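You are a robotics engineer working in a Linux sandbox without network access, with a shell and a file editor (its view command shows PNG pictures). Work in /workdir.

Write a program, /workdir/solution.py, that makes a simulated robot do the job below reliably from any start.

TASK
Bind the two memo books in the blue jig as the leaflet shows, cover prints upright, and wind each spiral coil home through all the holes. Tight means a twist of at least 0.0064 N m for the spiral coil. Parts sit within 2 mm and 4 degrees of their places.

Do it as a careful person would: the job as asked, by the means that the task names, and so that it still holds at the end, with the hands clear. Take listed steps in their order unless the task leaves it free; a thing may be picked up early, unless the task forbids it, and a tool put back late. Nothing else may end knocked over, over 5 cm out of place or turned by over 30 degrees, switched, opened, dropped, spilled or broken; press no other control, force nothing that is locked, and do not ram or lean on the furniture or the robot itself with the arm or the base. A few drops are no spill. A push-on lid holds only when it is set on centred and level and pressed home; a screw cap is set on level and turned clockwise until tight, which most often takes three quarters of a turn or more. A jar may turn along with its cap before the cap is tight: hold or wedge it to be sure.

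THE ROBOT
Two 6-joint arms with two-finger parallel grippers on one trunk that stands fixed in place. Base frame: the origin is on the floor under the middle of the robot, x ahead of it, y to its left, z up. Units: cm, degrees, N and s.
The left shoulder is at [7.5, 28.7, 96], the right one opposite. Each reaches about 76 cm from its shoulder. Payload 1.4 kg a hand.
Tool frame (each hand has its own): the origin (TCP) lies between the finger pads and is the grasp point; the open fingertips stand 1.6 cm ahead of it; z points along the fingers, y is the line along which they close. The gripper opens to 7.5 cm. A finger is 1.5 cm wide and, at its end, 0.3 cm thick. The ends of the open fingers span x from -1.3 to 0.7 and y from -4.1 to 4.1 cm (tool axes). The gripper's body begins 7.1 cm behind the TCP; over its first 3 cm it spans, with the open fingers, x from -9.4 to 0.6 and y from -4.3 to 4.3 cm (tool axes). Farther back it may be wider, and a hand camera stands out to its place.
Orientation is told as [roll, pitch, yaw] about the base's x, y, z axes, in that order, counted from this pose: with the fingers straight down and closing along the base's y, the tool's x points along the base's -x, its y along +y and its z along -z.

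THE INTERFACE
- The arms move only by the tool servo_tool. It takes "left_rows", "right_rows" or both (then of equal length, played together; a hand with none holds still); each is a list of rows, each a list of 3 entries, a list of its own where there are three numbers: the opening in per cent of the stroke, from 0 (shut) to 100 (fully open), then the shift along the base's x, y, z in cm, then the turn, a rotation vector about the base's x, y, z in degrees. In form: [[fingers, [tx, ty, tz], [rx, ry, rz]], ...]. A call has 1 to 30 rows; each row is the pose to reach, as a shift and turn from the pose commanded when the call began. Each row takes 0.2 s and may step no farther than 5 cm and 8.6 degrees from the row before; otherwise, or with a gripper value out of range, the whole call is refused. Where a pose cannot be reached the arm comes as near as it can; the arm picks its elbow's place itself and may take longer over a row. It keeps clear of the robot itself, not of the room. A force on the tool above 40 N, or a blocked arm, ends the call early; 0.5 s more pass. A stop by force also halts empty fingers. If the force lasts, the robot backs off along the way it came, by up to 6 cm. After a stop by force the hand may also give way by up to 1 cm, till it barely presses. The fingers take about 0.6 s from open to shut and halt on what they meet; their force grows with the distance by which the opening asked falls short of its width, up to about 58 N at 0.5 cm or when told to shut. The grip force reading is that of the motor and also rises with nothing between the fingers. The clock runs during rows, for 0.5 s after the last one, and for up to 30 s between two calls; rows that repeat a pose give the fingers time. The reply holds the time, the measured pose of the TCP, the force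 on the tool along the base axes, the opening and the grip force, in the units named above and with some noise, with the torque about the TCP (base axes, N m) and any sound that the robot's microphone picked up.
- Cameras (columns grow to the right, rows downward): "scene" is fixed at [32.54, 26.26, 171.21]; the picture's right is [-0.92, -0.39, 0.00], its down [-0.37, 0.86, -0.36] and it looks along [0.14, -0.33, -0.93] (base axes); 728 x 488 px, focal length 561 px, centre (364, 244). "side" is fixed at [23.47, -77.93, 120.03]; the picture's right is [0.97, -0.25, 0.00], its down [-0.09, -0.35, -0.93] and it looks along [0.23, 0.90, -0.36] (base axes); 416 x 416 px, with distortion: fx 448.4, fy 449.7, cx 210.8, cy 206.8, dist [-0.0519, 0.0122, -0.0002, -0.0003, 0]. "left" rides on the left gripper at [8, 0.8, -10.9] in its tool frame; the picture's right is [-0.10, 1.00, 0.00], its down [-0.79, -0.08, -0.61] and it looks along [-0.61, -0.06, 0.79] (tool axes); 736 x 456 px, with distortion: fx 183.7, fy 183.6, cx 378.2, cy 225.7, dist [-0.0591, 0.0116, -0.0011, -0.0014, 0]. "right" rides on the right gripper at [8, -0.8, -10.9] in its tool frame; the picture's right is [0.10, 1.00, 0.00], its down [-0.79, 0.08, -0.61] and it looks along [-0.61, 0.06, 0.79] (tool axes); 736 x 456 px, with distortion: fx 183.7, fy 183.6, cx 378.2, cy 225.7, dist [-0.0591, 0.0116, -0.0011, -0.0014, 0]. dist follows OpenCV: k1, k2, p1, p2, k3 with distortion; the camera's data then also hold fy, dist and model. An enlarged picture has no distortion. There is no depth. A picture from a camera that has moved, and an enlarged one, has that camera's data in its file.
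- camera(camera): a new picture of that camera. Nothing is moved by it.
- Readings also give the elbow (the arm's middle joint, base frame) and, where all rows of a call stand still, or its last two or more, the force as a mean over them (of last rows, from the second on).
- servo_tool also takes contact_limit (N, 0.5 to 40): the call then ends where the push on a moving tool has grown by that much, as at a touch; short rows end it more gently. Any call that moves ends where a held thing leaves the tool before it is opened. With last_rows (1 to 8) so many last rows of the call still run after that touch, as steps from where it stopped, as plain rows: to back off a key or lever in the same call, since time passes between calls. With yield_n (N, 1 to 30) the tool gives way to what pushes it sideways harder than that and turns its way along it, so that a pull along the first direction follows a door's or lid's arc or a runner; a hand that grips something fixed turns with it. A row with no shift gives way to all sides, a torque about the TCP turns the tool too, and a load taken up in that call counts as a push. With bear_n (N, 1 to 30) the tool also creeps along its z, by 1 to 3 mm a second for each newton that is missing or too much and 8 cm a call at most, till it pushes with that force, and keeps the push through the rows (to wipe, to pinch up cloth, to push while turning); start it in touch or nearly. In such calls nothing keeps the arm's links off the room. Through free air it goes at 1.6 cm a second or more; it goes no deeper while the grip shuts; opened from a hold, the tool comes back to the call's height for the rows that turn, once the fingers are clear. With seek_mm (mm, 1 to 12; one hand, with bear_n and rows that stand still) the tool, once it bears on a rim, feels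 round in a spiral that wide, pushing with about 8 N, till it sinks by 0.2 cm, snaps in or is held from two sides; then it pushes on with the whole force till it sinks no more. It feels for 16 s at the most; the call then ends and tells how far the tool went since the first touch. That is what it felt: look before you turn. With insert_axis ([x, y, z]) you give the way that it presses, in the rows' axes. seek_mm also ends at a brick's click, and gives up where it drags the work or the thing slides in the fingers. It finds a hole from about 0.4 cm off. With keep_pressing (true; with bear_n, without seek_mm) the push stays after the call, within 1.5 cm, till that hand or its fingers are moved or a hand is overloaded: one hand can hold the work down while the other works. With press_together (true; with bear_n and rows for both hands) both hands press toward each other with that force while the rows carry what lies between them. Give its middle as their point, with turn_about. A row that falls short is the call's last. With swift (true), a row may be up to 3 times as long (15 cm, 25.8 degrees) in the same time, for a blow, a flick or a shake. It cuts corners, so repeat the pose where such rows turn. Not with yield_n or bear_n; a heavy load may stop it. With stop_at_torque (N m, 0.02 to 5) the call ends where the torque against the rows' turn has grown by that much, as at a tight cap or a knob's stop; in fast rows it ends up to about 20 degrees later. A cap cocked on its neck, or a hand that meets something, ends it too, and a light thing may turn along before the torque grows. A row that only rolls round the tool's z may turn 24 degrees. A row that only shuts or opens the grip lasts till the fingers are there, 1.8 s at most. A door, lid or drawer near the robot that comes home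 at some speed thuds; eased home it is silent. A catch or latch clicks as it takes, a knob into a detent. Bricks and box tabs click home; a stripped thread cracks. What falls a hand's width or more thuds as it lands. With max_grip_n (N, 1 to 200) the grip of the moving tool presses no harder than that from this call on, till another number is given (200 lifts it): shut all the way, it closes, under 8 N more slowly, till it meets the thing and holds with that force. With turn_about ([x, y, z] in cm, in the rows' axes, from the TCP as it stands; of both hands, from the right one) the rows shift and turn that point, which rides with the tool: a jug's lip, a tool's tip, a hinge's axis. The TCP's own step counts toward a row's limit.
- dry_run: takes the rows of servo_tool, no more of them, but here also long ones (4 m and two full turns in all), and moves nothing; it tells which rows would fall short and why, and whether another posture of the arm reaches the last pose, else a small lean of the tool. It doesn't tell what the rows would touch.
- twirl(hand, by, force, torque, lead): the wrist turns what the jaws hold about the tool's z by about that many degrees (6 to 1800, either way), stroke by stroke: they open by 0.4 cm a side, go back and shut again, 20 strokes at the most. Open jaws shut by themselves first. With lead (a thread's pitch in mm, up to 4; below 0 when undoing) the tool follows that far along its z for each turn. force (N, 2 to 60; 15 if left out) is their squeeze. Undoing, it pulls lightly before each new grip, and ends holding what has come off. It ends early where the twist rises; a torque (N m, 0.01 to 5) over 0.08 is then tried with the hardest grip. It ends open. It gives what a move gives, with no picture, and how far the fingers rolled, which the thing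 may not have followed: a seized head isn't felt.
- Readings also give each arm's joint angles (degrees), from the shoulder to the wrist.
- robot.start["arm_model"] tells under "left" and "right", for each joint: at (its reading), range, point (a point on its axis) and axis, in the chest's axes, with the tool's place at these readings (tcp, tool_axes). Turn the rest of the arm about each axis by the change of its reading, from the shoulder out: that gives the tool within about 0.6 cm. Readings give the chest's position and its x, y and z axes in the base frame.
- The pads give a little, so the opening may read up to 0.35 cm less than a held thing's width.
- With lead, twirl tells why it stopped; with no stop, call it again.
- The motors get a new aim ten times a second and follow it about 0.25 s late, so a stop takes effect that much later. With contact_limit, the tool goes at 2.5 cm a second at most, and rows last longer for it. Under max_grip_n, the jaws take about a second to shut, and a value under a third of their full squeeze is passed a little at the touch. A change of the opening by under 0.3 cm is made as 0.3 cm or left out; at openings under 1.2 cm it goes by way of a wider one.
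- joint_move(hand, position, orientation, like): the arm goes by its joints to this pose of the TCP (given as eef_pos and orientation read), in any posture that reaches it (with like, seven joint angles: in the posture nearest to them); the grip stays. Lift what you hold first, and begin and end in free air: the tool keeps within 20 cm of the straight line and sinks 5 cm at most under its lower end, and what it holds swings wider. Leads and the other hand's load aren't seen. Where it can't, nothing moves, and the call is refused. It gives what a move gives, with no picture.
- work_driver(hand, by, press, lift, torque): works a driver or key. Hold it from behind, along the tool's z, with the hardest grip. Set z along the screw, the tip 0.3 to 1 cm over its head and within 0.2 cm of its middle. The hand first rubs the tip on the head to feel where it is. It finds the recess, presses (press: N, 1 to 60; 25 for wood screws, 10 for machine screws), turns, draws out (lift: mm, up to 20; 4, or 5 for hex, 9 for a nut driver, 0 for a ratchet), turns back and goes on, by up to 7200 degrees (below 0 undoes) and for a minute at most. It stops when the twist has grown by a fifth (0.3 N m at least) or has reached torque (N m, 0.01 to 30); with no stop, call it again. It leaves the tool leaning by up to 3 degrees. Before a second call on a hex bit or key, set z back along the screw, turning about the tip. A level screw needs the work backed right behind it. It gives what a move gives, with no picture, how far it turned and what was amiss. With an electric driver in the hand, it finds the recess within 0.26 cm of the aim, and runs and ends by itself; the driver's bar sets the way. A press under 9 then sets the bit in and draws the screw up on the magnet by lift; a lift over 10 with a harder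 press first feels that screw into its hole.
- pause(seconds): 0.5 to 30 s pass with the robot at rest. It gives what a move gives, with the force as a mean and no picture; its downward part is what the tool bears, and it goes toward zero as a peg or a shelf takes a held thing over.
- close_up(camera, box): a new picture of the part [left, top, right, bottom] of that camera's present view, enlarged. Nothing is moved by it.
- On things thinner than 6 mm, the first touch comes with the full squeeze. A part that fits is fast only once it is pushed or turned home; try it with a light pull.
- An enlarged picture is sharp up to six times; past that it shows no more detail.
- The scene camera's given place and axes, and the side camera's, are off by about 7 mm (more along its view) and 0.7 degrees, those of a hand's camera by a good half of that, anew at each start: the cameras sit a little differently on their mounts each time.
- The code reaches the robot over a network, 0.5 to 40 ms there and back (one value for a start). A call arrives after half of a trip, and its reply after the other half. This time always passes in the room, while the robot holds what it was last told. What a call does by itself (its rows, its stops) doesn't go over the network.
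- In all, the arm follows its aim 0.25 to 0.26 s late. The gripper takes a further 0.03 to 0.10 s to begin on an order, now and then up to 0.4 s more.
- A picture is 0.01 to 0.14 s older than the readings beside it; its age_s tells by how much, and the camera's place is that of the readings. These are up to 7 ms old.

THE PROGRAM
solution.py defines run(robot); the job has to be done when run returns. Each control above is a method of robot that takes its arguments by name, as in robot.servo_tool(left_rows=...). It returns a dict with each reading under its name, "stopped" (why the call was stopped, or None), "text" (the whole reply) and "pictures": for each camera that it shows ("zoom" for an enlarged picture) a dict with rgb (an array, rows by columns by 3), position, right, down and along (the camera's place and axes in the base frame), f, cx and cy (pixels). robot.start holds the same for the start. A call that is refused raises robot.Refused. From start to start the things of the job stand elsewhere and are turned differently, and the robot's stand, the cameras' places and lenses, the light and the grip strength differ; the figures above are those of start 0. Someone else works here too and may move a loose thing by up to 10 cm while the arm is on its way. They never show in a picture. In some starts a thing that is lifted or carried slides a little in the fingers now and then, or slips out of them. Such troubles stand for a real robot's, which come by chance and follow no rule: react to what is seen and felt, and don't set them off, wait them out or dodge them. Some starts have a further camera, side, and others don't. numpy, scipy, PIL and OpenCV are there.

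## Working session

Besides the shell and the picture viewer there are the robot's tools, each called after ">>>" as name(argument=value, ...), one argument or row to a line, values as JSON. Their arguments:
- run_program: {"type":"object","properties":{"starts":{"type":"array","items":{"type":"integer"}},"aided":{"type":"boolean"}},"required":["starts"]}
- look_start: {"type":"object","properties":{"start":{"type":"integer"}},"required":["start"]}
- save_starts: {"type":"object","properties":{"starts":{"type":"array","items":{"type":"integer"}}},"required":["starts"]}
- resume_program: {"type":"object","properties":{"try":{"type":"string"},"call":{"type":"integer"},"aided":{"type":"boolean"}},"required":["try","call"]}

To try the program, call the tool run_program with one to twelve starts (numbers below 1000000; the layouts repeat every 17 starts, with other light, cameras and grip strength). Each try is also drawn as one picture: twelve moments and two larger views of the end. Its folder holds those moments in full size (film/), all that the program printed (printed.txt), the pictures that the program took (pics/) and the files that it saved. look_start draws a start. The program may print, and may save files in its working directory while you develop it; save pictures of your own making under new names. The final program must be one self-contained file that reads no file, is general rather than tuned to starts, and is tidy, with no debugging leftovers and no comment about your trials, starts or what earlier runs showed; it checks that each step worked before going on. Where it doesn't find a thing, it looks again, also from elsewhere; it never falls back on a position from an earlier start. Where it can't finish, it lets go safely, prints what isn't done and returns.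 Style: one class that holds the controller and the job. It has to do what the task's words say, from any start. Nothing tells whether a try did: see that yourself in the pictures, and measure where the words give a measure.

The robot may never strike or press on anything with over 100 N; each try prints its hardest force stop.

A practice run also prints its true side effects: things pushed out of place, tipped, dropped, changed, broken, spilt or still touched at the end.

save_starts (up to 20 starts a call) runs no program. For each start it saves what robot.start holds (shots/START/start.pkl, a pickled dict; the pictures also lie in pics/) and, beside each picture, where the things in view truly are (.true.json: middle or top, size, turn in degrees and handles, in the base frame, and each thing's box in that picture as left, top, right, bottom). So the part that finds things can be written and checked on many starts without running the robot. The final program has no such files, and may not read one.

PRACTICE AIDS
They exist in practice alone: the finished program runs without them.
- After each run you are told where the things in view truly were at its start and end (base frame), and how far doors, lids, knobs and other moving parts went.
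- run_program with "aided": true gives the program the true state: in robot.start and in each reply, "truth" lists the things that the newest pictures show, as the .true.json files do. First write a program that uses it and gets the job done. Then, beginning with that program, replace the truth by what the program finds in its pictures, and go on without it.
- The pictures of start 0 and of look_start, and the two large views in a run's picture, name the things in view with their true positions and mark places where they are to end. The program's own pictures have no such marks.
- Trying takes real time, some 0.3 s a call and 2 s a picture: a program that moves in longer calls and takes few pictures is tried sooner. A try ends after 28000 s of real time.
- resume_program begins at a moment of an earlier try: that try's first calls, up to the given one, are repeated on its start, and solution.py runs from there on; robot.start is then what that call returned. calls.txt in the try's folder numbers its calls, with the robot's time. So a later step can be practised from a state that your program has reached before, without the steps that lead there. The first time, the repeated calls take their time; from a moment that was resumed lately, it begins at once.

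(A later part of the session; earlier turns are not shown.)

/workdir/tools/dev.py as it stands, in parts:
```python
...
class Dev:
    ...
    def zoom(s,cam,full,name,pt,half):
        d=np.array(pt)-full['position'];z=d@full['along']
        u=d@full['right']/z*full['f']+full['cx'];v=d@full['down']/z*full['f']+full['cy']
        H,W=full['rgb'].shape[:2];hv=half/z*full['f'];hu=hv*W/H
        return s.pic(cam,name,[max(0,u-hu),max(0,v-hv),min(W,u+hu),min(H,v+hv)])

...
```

>>> run_program(
  starts=[520,521,522,523,524,525,526,7012,53817,880246],
)

```text
start 520: the program ran to its end; ended at 1035 s after 534 calls; force stops 0; side effects: none; picture: runs/129_start520/film.png
truly, at the start (base frame, cm): back board middle [42.5, 27.4, 78.4], turned -106.0 degrees; squared block middle [39.1, 28.4, 78.4], turned -106.0 degrees; ruled block middle [35.6, 29.4, 78.4], turned -106.0 degrees; front cover middle [32.1, 30.3, 78.4], turned -106.0 degrees; back board middle [43.2, -5.5, 78.4], turned -87.0 degrees; squared block middle [39.6, -5.6, 78.4], turned -87.0 degrees; ruled block middle [36.0, -5.8, 78.4], turned -87.0 degrees; front cover middle [32.4, -6.0, 78.4], turned -87.0 degrees; spiral coil middle [37.7, 15.0, 80.1], turned -62.0 degrees; spiral coil middle [41.5, 8.0, 80.1], turned -62.0 degrees; sheet rack middle [37.3, 28.9, 75.3], turned -106.0 degrees; peg board middle [39.6, 11.5, 76.1], turned -62.0 degrees; type galley middle [41.5, -65.5, 74.4], turned -90.0 degrees; sheet rack middle [37.8, -5.7, 75.3], turned -87.0 degrees
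truly, at the end (base frame, cm): back board middle [52.3, 17.1, 79.4], turned -90.0 degrees; squared block middle [52.1, 17.0, 79.4], turned -90.0 degrees; ruled block middle [51.7, 17.0, 79.5], turned -90.0 degrees; front cover middle [51.4, 17.0, 79.6], turned -90.0 degrees; back board middle [52.4, 1.7, 79.3], turned -90.0 degrees; squared block middle [52.1, 1.6, 79.4], turned -90.0 degrees; ruled block middle [51.7, 1.6, 79.5], turned -90.0 degrees; front cover middle [51.4, 1.6, 79.6], turned -90.0 degrees; spiral coil middle [52.3, 23.3, 81.0], turned -61.0 degrees; spiral coil middle [52.3, 8.0, 81.0], turned -77.0 degrees; sheet rack middle [37.5, 28.8, 75.3], turned -106.0 degrees; sheet rack middle [37.5, -5.8, 75.3], turned -88.0 degrees; peg board middle [39.7, 11.5, 76.1], turned -62.0 degrees; parts bin middle [12.0, 64.0, 109.3], turned 0.0 degrees
Both books are bound.

start 521: the program ran to its end; ended at 1106 s after 578 calls; force stops 0; side effects: none; picture: runs/129_start521/film.png
truly, at the start (base frame, cm): back board middle [46.8, 29.7, 78.4], turned -74.0 degrees; squared block middle [43.4, 28.7, 78.4], turned -74.0 degrees; ruled block middle [39.9, 27.7, 78.4], turned -74.0 degrees; front cover middle [36.5, 26.7, 78.4], turned -74.0 degrees; back board middle [44.5, -18.5, 78.4], turned -99.0 degrees; squared block middle [40.9, -18.0, 78.4], turned -99.0 degrees; ruled block middle [37.4, -17.4, 78.4], turned -99.0 degrees; front cover middle [33.8, -16.9, 78.4], turned -99.0 degrees; spiral coil middle [38.1, 1.9, 80.1], turned -127.0 degrees; spiral coil middle [33.3, -4.5, 80.1], turned -127.0 degrees; sheet rack middle [41.7, 28.1, 75.3], turned -74.0 degrees; peg board middle [35.7, -1.3, 76.1], turned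 -127.0 degrees; sheet rack middle [39.2, -17.7, 75.3], turned -99.0 degrees; type galley middle [41.5, -70.5, 74.4], turned -90.0 degrees
truly, at the end (base frame, cm): back board middle [52.4, 12.1, 79.3], turned -90.0 degrees; squared block middle [52.1, 12.0, 79.4], turned -90.0 degrees; ruled block middle [51.7, 12.0, 79.5], turned -90.0 degrees; front cover middle [51.4, 12.0, 79.6], turned -90.0 degrees; back board middle [52.4, -3.3, 79.3], turned -90.0 degrees; squared block middle [52.1, -3.4, 79.4], turned -90.0 degrees; ruled block middle [51.7, -3.4, 79.5], turned -90.0 degrees; front cover middle [51.4, -3.4, 79.6], turned -90.0 degrees; spiral coil middle [52.3, 18.3, 81.0], turned -108.0 degrees; spiral coil middle [52.3, 3.0, 81.0], turned -78.0 degrees; sheet rack middle [39.0, -17.7, 75.3], turned -99.0 degrees; sheet rack middle [41.7, 28.1, 75.3], turned -73.0 degrees; peg board middle [35.8, -1.3, 76.1], turned -127.0 degrees; leaflet middle [71.5, -5.3, 87.3], turned -87.0 degrees; parts bin middle [12.0, 59.0, 109.3], turned 0.0 degrees
Both books are bound.

start 522: the program ran to its end; ended at 1019 s after 521 calls; force stops 0; side effects: none; picture: runs/129_start522/film.png
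truly, at the start (base frame, cm): back board middle [39.5, 26.6, 78.4], turned -96.0 degrees; squared block middle [35.9, 27.0, 78.4], turned -96.0 degrees; ruled block middle [32.3, 27.4, 78.4], turned -96.0 degrees; front cover middle [28.7, 27.7, 78.4], turned -96.0 degrees; back board middle [39.7, -26.0, 78.4], turned -100.0 degrees; squared block middle [36.2, -25.4, 78.4], turned -100.0 degrees; ruled block middle [32.6, -24.8, 78.4], turned -100.0 degrees; front cover middle [29.1, -24.2, 78.4], turned -100.0 degrees; spiral coil middle [36.0, -4.1, 80.1], turned -67.0 degrees; spiral coil middle [39.2, -11.4, 80.1], turned -67.0 degrees; peg board middle [37.6, -7.7, 76.1], turned -67.0 degrees; sheet rack middle [34.1, 27.2, 75.3], turned -96.0 degrees; sheet rack middle [34.4, -25.1, 75.3], turned -100.0 degrees; leaflet middle [64.6, 7.6, 87.3], turned -97.0 degrees
truly, at the end (base frame, cm): back board middle [47.4, 7.0, 79.3], turned -90.0 degrees; squared block middle [47.1, 7.0, 79.4], turned -90.0 degrees; ruled block middle [46.7, 7.0, 79.5], turned -90.0 degrees; front cover middle [46.4, 7.0, 79.6], turned -90.0 degrees; back board middle [47.4, -8.3, 79.3], turned -90.0 degrees; squared block middle [47.1, -8.4, 79.4], turned -90.0 degrees; ruled block middle [46.7, -8.4, 79.5], turned -90.0 degrees; front cover middle [46.4, -8.4, 79.6], turned -90.0 degrees; spiral coil middle [47.3, 13.3, 81.0], turned -47.0 degrees; spiral coil middle [47.3, -2.0, 81.0], turned -69.0 degrees; sheet rack middle [34.5, -25.1, 75.3], turned -102.0 degrees; peg board middle [37.7, -7.8, 76.1], turned -66.0 degrees; sheet rack middle [33.9, 27.2, 75.3], turned -95.0 degrees; leaflet middle [64.6, 7.6, 87.3], turned -97.0 degrees
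Both books are bound.

start 523: the program ran to its end; ended at 1075 s after 551 calls; force stops 0; side effects: none; picture: runs/129_start523/film.png
truly, at the start (base frame, cm): back board middle [48.3, 37.4, 78.4], turned -104.0 degrees; squared block middle [44.8, 38.3, 78.4], turned -104.0 degrees; ruled block middle [41.3, 39.2, 78.4], turned -104.0 degrees; front cover middle [37.8, 40.1, 78.4], turned -104.0 degrees; back board middle [44.2, -0.1, 78.4], turned -88.0 degrees; squared block middle [40.6, -0.3, 78.4], turned -88.0 degrees; ruled block middle [37.0, -0.4, 78.4], turned -88.0 degrees; front cover middle [33.4, -0.5, 78.4], turned -88.0 degrees; spiral coil middle [39.4, 21.9, 80.1], turned -105.0 degrees; spiral coil middle [37.4, 14.2, 80.1], turned -105.0 degrees; sheet rack middle [38.8, -0.4, 75.3], turned -88.0 degrees; peg board middle [38.4, 18.1, 76.1], turned -105.0 degrees; sheet rack middle [43.1, 38.7, 75.3], turned -104.0 degrees
truly, at the end (base frame, cm): back board middle [52.4, 22.1, 79.3], turned -90.0 degrees; squared block middle [52.1, 22.0, 79.4], turned -90.0 degrees; ruled block middle [51.7, 22.0, 79.5], turned -90.0 degrees; front cover middle [51.4, 22.0, 79.6], turned -90.0 degrees; back board middle [52.4, 6.6, 79.3], turned -90.0 degrees; squared block middle [52.1, 6.6, 79.4], turned -90.0 degrees; ruled block middle [51.7, 6.6, 79.5], turned -90.0 degrees; front cover middle [51.4, 6.6, 79.6], turned -90.0 degrees; spiral coil middle [52.3, 28.3, 81.0], turned -105.0 degrees; spiral coil middle [52.3, 13.0, 81.0], turned -105.0 degrees; sheet rack middle [38.4, -0.4, 75.3], turned -88.0 degrees; sheet rack middle [42.5, 38.9, 75.3], turned -104.0 degrees; peg board middle [38.5, 17.9, 76.1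], turned -105.0 degrees; parts bin middle [12.0, 69.0, 109.3], turned 0.0 degrees
Both books are bound.

start 524: the program ran to its end; ended at 1054 s after 547 calls; force stops 0; side effects: none; picture: runs/129_start524/film.png
truly, at the start (base frame, cm): back board middle [45.4, 23.3, 78.4], turned -101.0 degrees; squared block middle [41.9, 23.9, 78.4], turned -101.0 degrees; ruled block middle [38.3, 24.6, 78.4], turned -101.0 degrees; front cover middle [34.8, 25.3, 78.4], turned -101.0 degrees; back board middle [45.1, -12.4, 78.4], turned -93.0 degrees; squared block middle [41.5, -12.2, 78.4], turned -93.0 degrees; ruled block middle [37.9, -12.0, 78.4], turned -93.0 degrees; front cover middle [34.3, -11.8, 78.4], turned -93.0 degrees; spiral coil middle [44.0, 7.1, 80.1], turned -99.0 degrees; spiral coil middle [42.7, -0.8, 80.1], turned -99.0 degrees; sheet rack middle [40.1, 24.3, 75.3], turned -101.0 degrees; peg board middle [43.4, 3.1, 76.1], turned -99.0 degrees; sheet rack middle [39.7, -12.2, 75.3], turned -93.0 degrees; leaflet middle [68.9, 13.0, 87.3], turned -99.0 degrees
truly, at the end (base frame, cm): back board middle [52.4, 12.1, 79.3], turned -90.0 degrees; squared block middle [52.1, 12.0, 79.4], turned -90.0 degrees; ruled block middle [51.7, 12.0, 79.5], turned -90.0 degrees; front cover middle [51.4, 12.0, 79.6], turned -90.0 degrees; back board middle [52.4, -3.3, 79.3], turned -90.0 degrees; squared block middle [52.1, -3.4, 79.4], turned -90.0 degrees; ruled block middle [51.7, -3.4, 79.5], turned -90.0 degrees; front cover middle [51.4, -3.4, 79.6], turned -90.0 degrees; spiral coil middle [52.3, 18.4, 81.0], turned -103.0 degrees; spiral coil middle [52.3, 3.0, 81.0], turned -101.0 degrees; sheet rack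 middle [39.7, -12.2, 75.3], turned -93.0 degrees; sheet rack middle [40.0, 24.3, 75.3], turned -100.0 degrees; peg board middle [43.5, 3.0, 76.1], turned -100.0 degrees; leaflet middle [68.9, 13.0, 87.3], turned -99.0 degrees; parts bin middle [12.0, 59.0, 109.3], turned 0.0 degrees
Both books are bound.

start 525: the program ran to its end; ended at 1061 s after 558 calls; force stops 0; side effects: none; picture: runs/129_start525/film.png
truly, at the start (base frame, cm): back board middle [55.3, 24.1, 78.4], turned -65.0 degrees; squared block middle [52.0, 22.6, 78.4], turned -65.0 degrees; ruled block middle [48.8, 21.1, 78.4], turned -65.0 degrees; front cover middle [45.5, 19.6, 78.4], turned -65.0 degrees; back board middle [49.8, -17.4, 78.4], turned -81.0 degrees; squared block middle [46.2, -18.0, 78.4], turned -81.0 degrees; ruled block middle [42.7, -18.6, 78.4], turned -81.0 degrees; front cover middle [39.1, -19.1, 78.4], turned -81.0 degrees; spiral coil middle [41.6, 9.0, 80.1], turned -96.0 degrees; spiral coil middle [40.7, 1.1, 80.1], turned -96.0 degrees; sheet rack middle [44.4, -18.3, 75.3], turned -81.0 degrees; peg board middle [41.2, 5.0, 76.1], turned -96.0 degrees; sheet rack middle [50.4, 21.9, 75.3], turned -65.0 degrees; parts bin middle [22.0, 54.0, 109.3], turned 0.0 degrees
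truly, at the end (base frame, cm): back board middle [62.4, 7.1, 79.3], turned -90.0 degrees; squared block middle [62.1, 7.0, 79.4], turned -90.0 degrees; ruled block middle [61.7, 7.0, 79.5], turned -90.0 degrees; front cover middle [61.4, 7.0, 79.6], turned -90.0 degrees; back board middle [62.4, -8.3, 79.3], turned -90.0 degrees; squared block middle [62.1, -8.4, 79.4], turned -90.0 degrees; ruled block middle [61.7, -8.4, 79.5], turned -90.0 degrees; front cover middle [61.4, -8.4, 79.6], turned -90.0 degrees; spiral coil middle [62.3, 13.4, 81.0], turned -54.0 degrees; spiral coil middle [62.3, -2.0, 81.0], turned -125.0 degrees; sheet rack middle [44.7, -18.3, 75.3], turned -82.0 degrees; peg board middle [41.3, 5.1, 76.1], turned -97.0 degrees; sheet rack middle [50.1, 21.7, 75.3], turned -64.0 degrees; leaflet middle [77.4, 6.4, 87.3], turned -81.0 degrees; parts bin middle [22.0, 54.0, 109.3], turned 0.0 degrees
Both books are bound.

start 526: the program ran to its end; ended at 1057 s after 544 calls; force stops 0; side effects: none; picture: runs/129_start526/film.png
truly, at the start (base frame, cm): back board middle [43.5, 35.6, 78.4], turned -60.0 degrees; squared block middle [40.4, 33.8, 78.4], turned -60.0 degrees; ruled block middle [37.3, 32.0, 78.4], turned -60.0 degrees; front cover middle [34.1, 30.2, 78.4], turned -60.0 degrees; back board middle [40.2, -15.4, 78.4], turned -112.0 degrees; squared block middle [36.9, -14.0, 78.4], turned -112.0 degrees; ruled block middle [33.6, -12.7, 78.4], turned -112.0 degrees; front cover middle [30.2, -11.3, 78.4], turned -112.0 degrees; spiral coil middle [30.9, 18.9, 80.1], turned -56.0 degrees; spiral coil middle [35.3, 12.2, 80.1], turned -56.0 degrees; sheet rack middle [38.8, 32.9, 75.3], turned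 -60.0 degrees; peg board middle [33.1, 15.5, 76.1], turned -56.0 degrees; sheet rack middle [35.2, -13.4, 75.3], turned -112.0 degrees; type galley middle [41.5, -65.5, 74.4], turned -90.0 degrees; parts bin middle [12.0, 64.0, 109.3], turned 0.0 degrees
truly, at the end (base frame, cm): back board middle [52.4, 17.1, 79.3], turned -90.0 degrees; squared block middle [52.1, 17.0, 79.4], turned -90.0 degrees; ruled block middle [51.7, 17.0, 79.5], turned -90.0 degrees; front cover middle [51.4, 17.0, 79.6], turned -90.0 degrees; back board middle [52.4, 1.7, 79.3], turned -90.0 degrees; squared block middle [52.1, 1.6, 79.4], turned -90.0 degrees; ruled block middle [51.7, 1.6, 79.5], turned -90.0 degrees; front cover middle [51.4, 1.6, 79.6], turned -90.0 degrees; spiral coil middle [52.3, 23.3, 81.0], turned 4.0 degrees; spiral coil middle [52.3, 8.0, 81.0], turned -84.0 degrees; sheet rack middle [35.3, -13.4, 75.3], turned -113.0 degrees; sheet rack middle [38.8, 32.9, 75.3], turned -59.0 degrees; peg board middle [33.3, 15.4, 76.1], turned -57.0 degrees; leaflet middle [70.0, 7.1, 87.3], turned -90.0 degrees; parts bin middle [12.0, 64.0, 109.3], turned 0.0 degrees
Both books are bound.

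start 7012: the program ran to its end; ended at 1055 s after 529 calls; force stops 0; side effects: none; picture: runs/129_start7012/film.png
truly, at the start (base frame, cm): back board middle [58.6, 36.7, 78.4], turned -86.0 degrees; squared block middle [55.0, 36.4, 78.4], turned -86.0 degrees; ruled block middle [51.4, 36.2, 78.4], turned -86.0 degrees; front cover middle [47.8, 35.9, 78.4], turned -86.0 degrees; back board middle [48.5, -6.2, 78.4], turned -89.0 degrees; squared block middle [44.9, -6.3, 78.4], turned -89.0 degrees; ruled block middle [41.3, -6.3, 78.4], turned -89.0 degrees; front cover middle [37.7, -6.4, 78.4], turned -89.0 degrees; spiral coil middle [47.9, 16.4, 80.1], turned -87.0 degrees; spiral coil middle [48.3, 8.4, 80.1], turned -87.0 degrees; sheet rack middle [43.1, -6.3, 75.3], turned -89.0 degrees; peg board middle [48.1, 12.4, 76.1], turned -87.0 degrees; sheet rack middle [53.2, 36.3, 75.3], turned -86.0 degrees; parts bin middle [17.0, 64.0, 109.3], turned 0.0 degrees
truly, at the end (base frame, cm): back board middle [57.4, 17.1, 79.3], turned -90.0 degrees; squared block middle [57.1, 17.0, 79.4], turned -90.0 degrees; ruled block middle [56.7, 17.0, 79.5], turned -90.0 degrees; front cover middle [56.4, 17.0, 79.6], turned -90.0 degrees; back board middle [57.4, 1.7, 79.3], turned -90.0 degrees; squared block middle [57.1, 1.6, 79.4], turned -90.0 degrees; ruled block middle [56.7, 1.6, 79.5], turned -90.0 degrees; front cover middle [56.4, 1.6, 79.6], turned -90.0 degrees; spiral coil middle [57.3, 23.3, 81.0], turned -87.0 degrees; spiral coil middle [57.3, 8.0, 81.0], turned -88.0 degrees; sheet rack middle [43.0, -6.3, 75.3], turned -90.0 degrees; peg board middle [48.2, 12.3, 76.1], turned -87.0 degrees; sheet rack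 middle [53.1, 36.3, 75.3], turned -86.0 degrees; parts bin middle [17.0, 64.0, 109.3], turned 0.0 degrees; leaflet middle [74.9, 3.9, 87.3], turned -84.0 degrees
Both books are bound.

start 53817: the program ran to its end; ended at 989 s after 507 calls; force stops 0; side effects: none; picture: runs/129_start53817/film.png
truly, at the start (base frame, cm): back board middle [39.5, 26.6, 78.4], turned -96.0 degrees; squared block middle [35.9, 27.0, 78.4], turned -96.0 degrees; ruled block middle [32.3, 27.4, 78.4], turned -96.0 degrees; front cover middle [28.7, 27.7, 78.4], turned -96.0 degrees; back board middle [39.7, -26.0, 78.4], turned -100.0 degrees; squared block middle [36.2, -25.4, 78.4], turned -100.0 degrees; ruled block middle [32.6, -24.8, 78.4], turned -100.0 degrees; front cover middle [29.1, -24.2, 78.4], turned -100.0 degrees; spiral coil middle [36.0, -4.1, 80.1], turned -67.0 degrees; spiral coil middle [39.2, -11.4, 80.1], turned -67.0 degrees; sheet rack middle [34.1, 27.2, 75.3], turned -96.0 degrees; peg board middle [37.6, -7.7, 76.1], turned -67.0 degrees; sheet rack middle [34.4, -25.1, 75.3], turned -100.0 degrees; leaflet middle [64.6, 7.6, 87.3], turned -97.0 degrees; type galley middle [36.5, -75.5, 74.4], turned -90.0 degrees
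truly, at the end (base frame, cm): back board middle [47.3, 7.1, 79.3], turned -90.0 degrees; squared block middle [47.1, 7.0, 79.4], turned -90.0 degrees; ruled block middle [46.7, 7.0, 79.5], turned -90.0 degrees; front cover middle [46.4, 7.0, 79.6], turned -90.0 degrees; back board middle [47.4, -8.3, 79.3], turned -90.0 degrees; squared block middle [47.1, -8.4, 79.4], turned -90.0 degrees; ruled block middle [46.7, -8.4, 79.5], turned -90.0 degrees; front cover middle [46.4, -8.4, 79.6], turned -90.0 degrees; spiral coil middle [47.3, 13.3, 81.0], turned -52.0 degrees; spiral coil middle [47.3, -2.0, 81.0], turned -67.0 degrees; sheet rack middle [34.4, -25.1, 75.3], turned -101.0 degrees; sheet rack middle [34.0, 27.2, 75.3], turned -96.0 degrees; peg board middle [37.7, -7.7, 76.1], turned -66.0 degrees; leaflet middle [64.6, 7.6, 87.3], turned -97.0 degrees
Both books are bound.

start 880246: the program ran to its end; ended at 1035 s after 535 calls; force stops 0; side effects: none; picture: runs/129_start880246/film.png
truly, at the start (base frame, cm): back board middle [43.8, 23.6, 78.4], turned -103.0 degrees; squared block middle [40.3, 24.4, 78.4], turned -103.0 degrees; ruled block middle [36.8, 25.3, 78.4], turned -103.0 degrees; front cover middle [33.3, 26.1, 78.4], turned -103.0 degrees; back board middle [45.8, -8.9, 78.4], turned -63.0 degrees; squared block middle [42.6, -10.5, 78.4], turned -63.0 degrees; ruled block middle [39.4, -12.1, 78.4], turned -63.0 degrees; front cover middle [36.2, -13.8, 78.4], turned -63.0 degrees; spiral coil middle [36.0, 10.2, 80.1], turned -119.0 degrees; spiral coil middle [32.2, 3.2, 80.1], turned -119.0 degrees; peg board middle [34.1, 6.7, 76.1], turned -119.0 degrees; sheet rack middle [38.5, 24.8, 75.3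], turned -103.0 degrees; type galley middle [41.5, -65.5, 74.4], turned -90.0 degrees; sheet rack middle [41.0, -11.3, 75.3], turned -63.0 degrees
truly, at the end (base frame, cm): back board middle [52.4, 17.1, 79.3], turned -90.0 degrees; squared block middle [52.1, 17.0, 79.4], turned -90.0 degrees; ruled block middle [51.7, 17.0, 79.5], turned -90.0 degrees; front cover middle [51.4, 17.0, 79.6], turned -90.0 degrees; back board middle [52.4, 1.7, 79.3], turned -90.0 degrees; squared block middle [52.1, 1.6, 79.4], turned -90.0 degrees; ruled block middle [51.7, 1.6, 79.5], turned -90.0 degrees; front cover middle [51.4, 1.6, 79.6], turned -90.0 degrees; spiral coil middle [52.3, 23.3, 81.0], turned -104.0 degrees; spiral coil middle [52.3, 8.0, 81.0], turned -74.0 degrees; sheet rack middle [38.3, 24.9, 75.3], turned -103.0 degrees; sheet rack middle [41.0, -11.4, 75.3], turned -63.0 degrees; peg board middle [34.3, 6.5, 76.1], turned -119.0 degrees; leaflet middle [70.2, 13.4, 87.3], turned -89.0 degrees; parts bin middle [12.0, 64.0, 109.3], turned 0.0 degrees
Both books are bound.
```

```bash
cd /workdir; cmp solution.py runs/129_start880246/solution.py && cmp solution.py runs/127_start510/solution.py && echo same; python3 - <<'E'
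import glob,cv2,numpy as np
ims=[]
for r in ('129_start880246','129_start525','127_start519'):
    f=sorted(glob.glob(f'/workdir/runs/{r}/pics/*zoom.png'))[-1]
    im=cv2.imread(f);im=cv2.rotate(im,cv2.ROTATE_180);ims.append(cv2.resize(im,(int(im.shape[1]*460/im.shape[0]),460)))
cv2.imwrite('/workdir/v/a.png',np.hstack(ims))
E
```

```text
same
```

View /workdir/v/a.png

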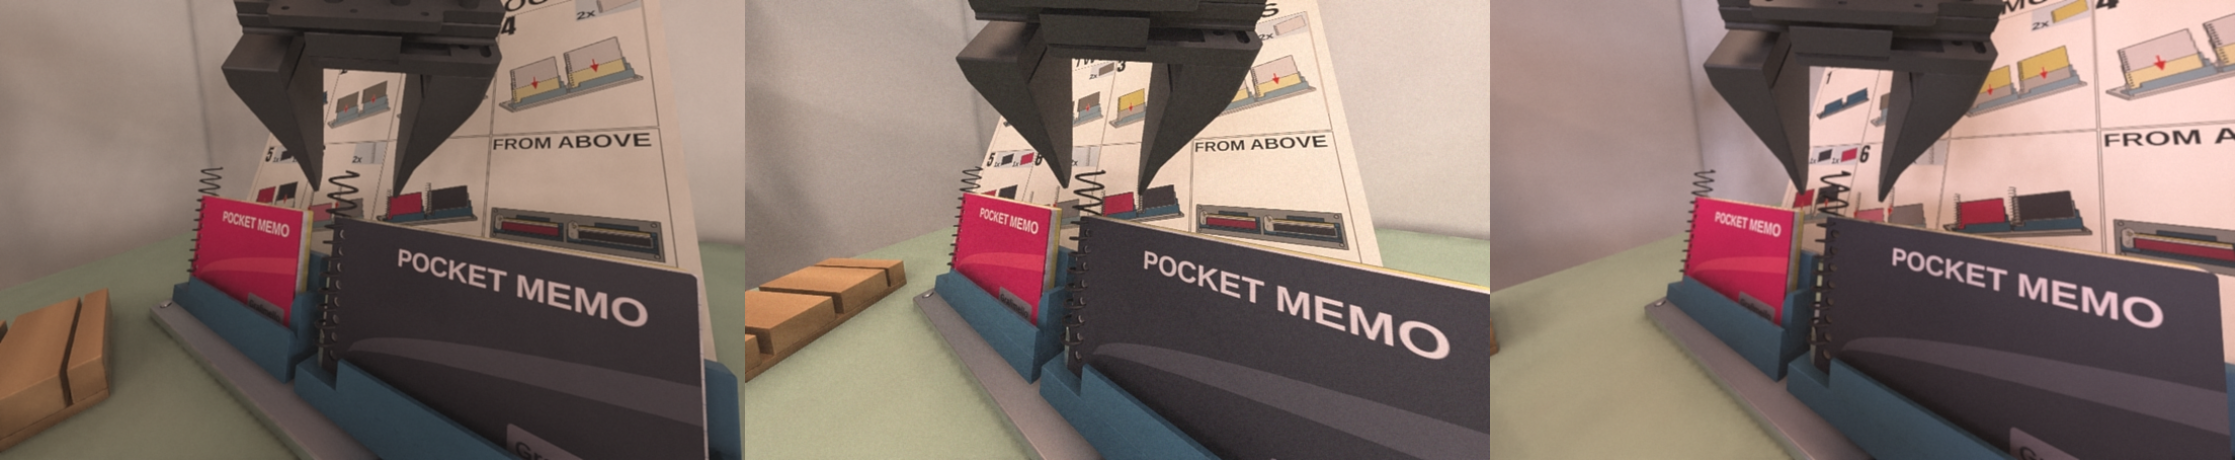

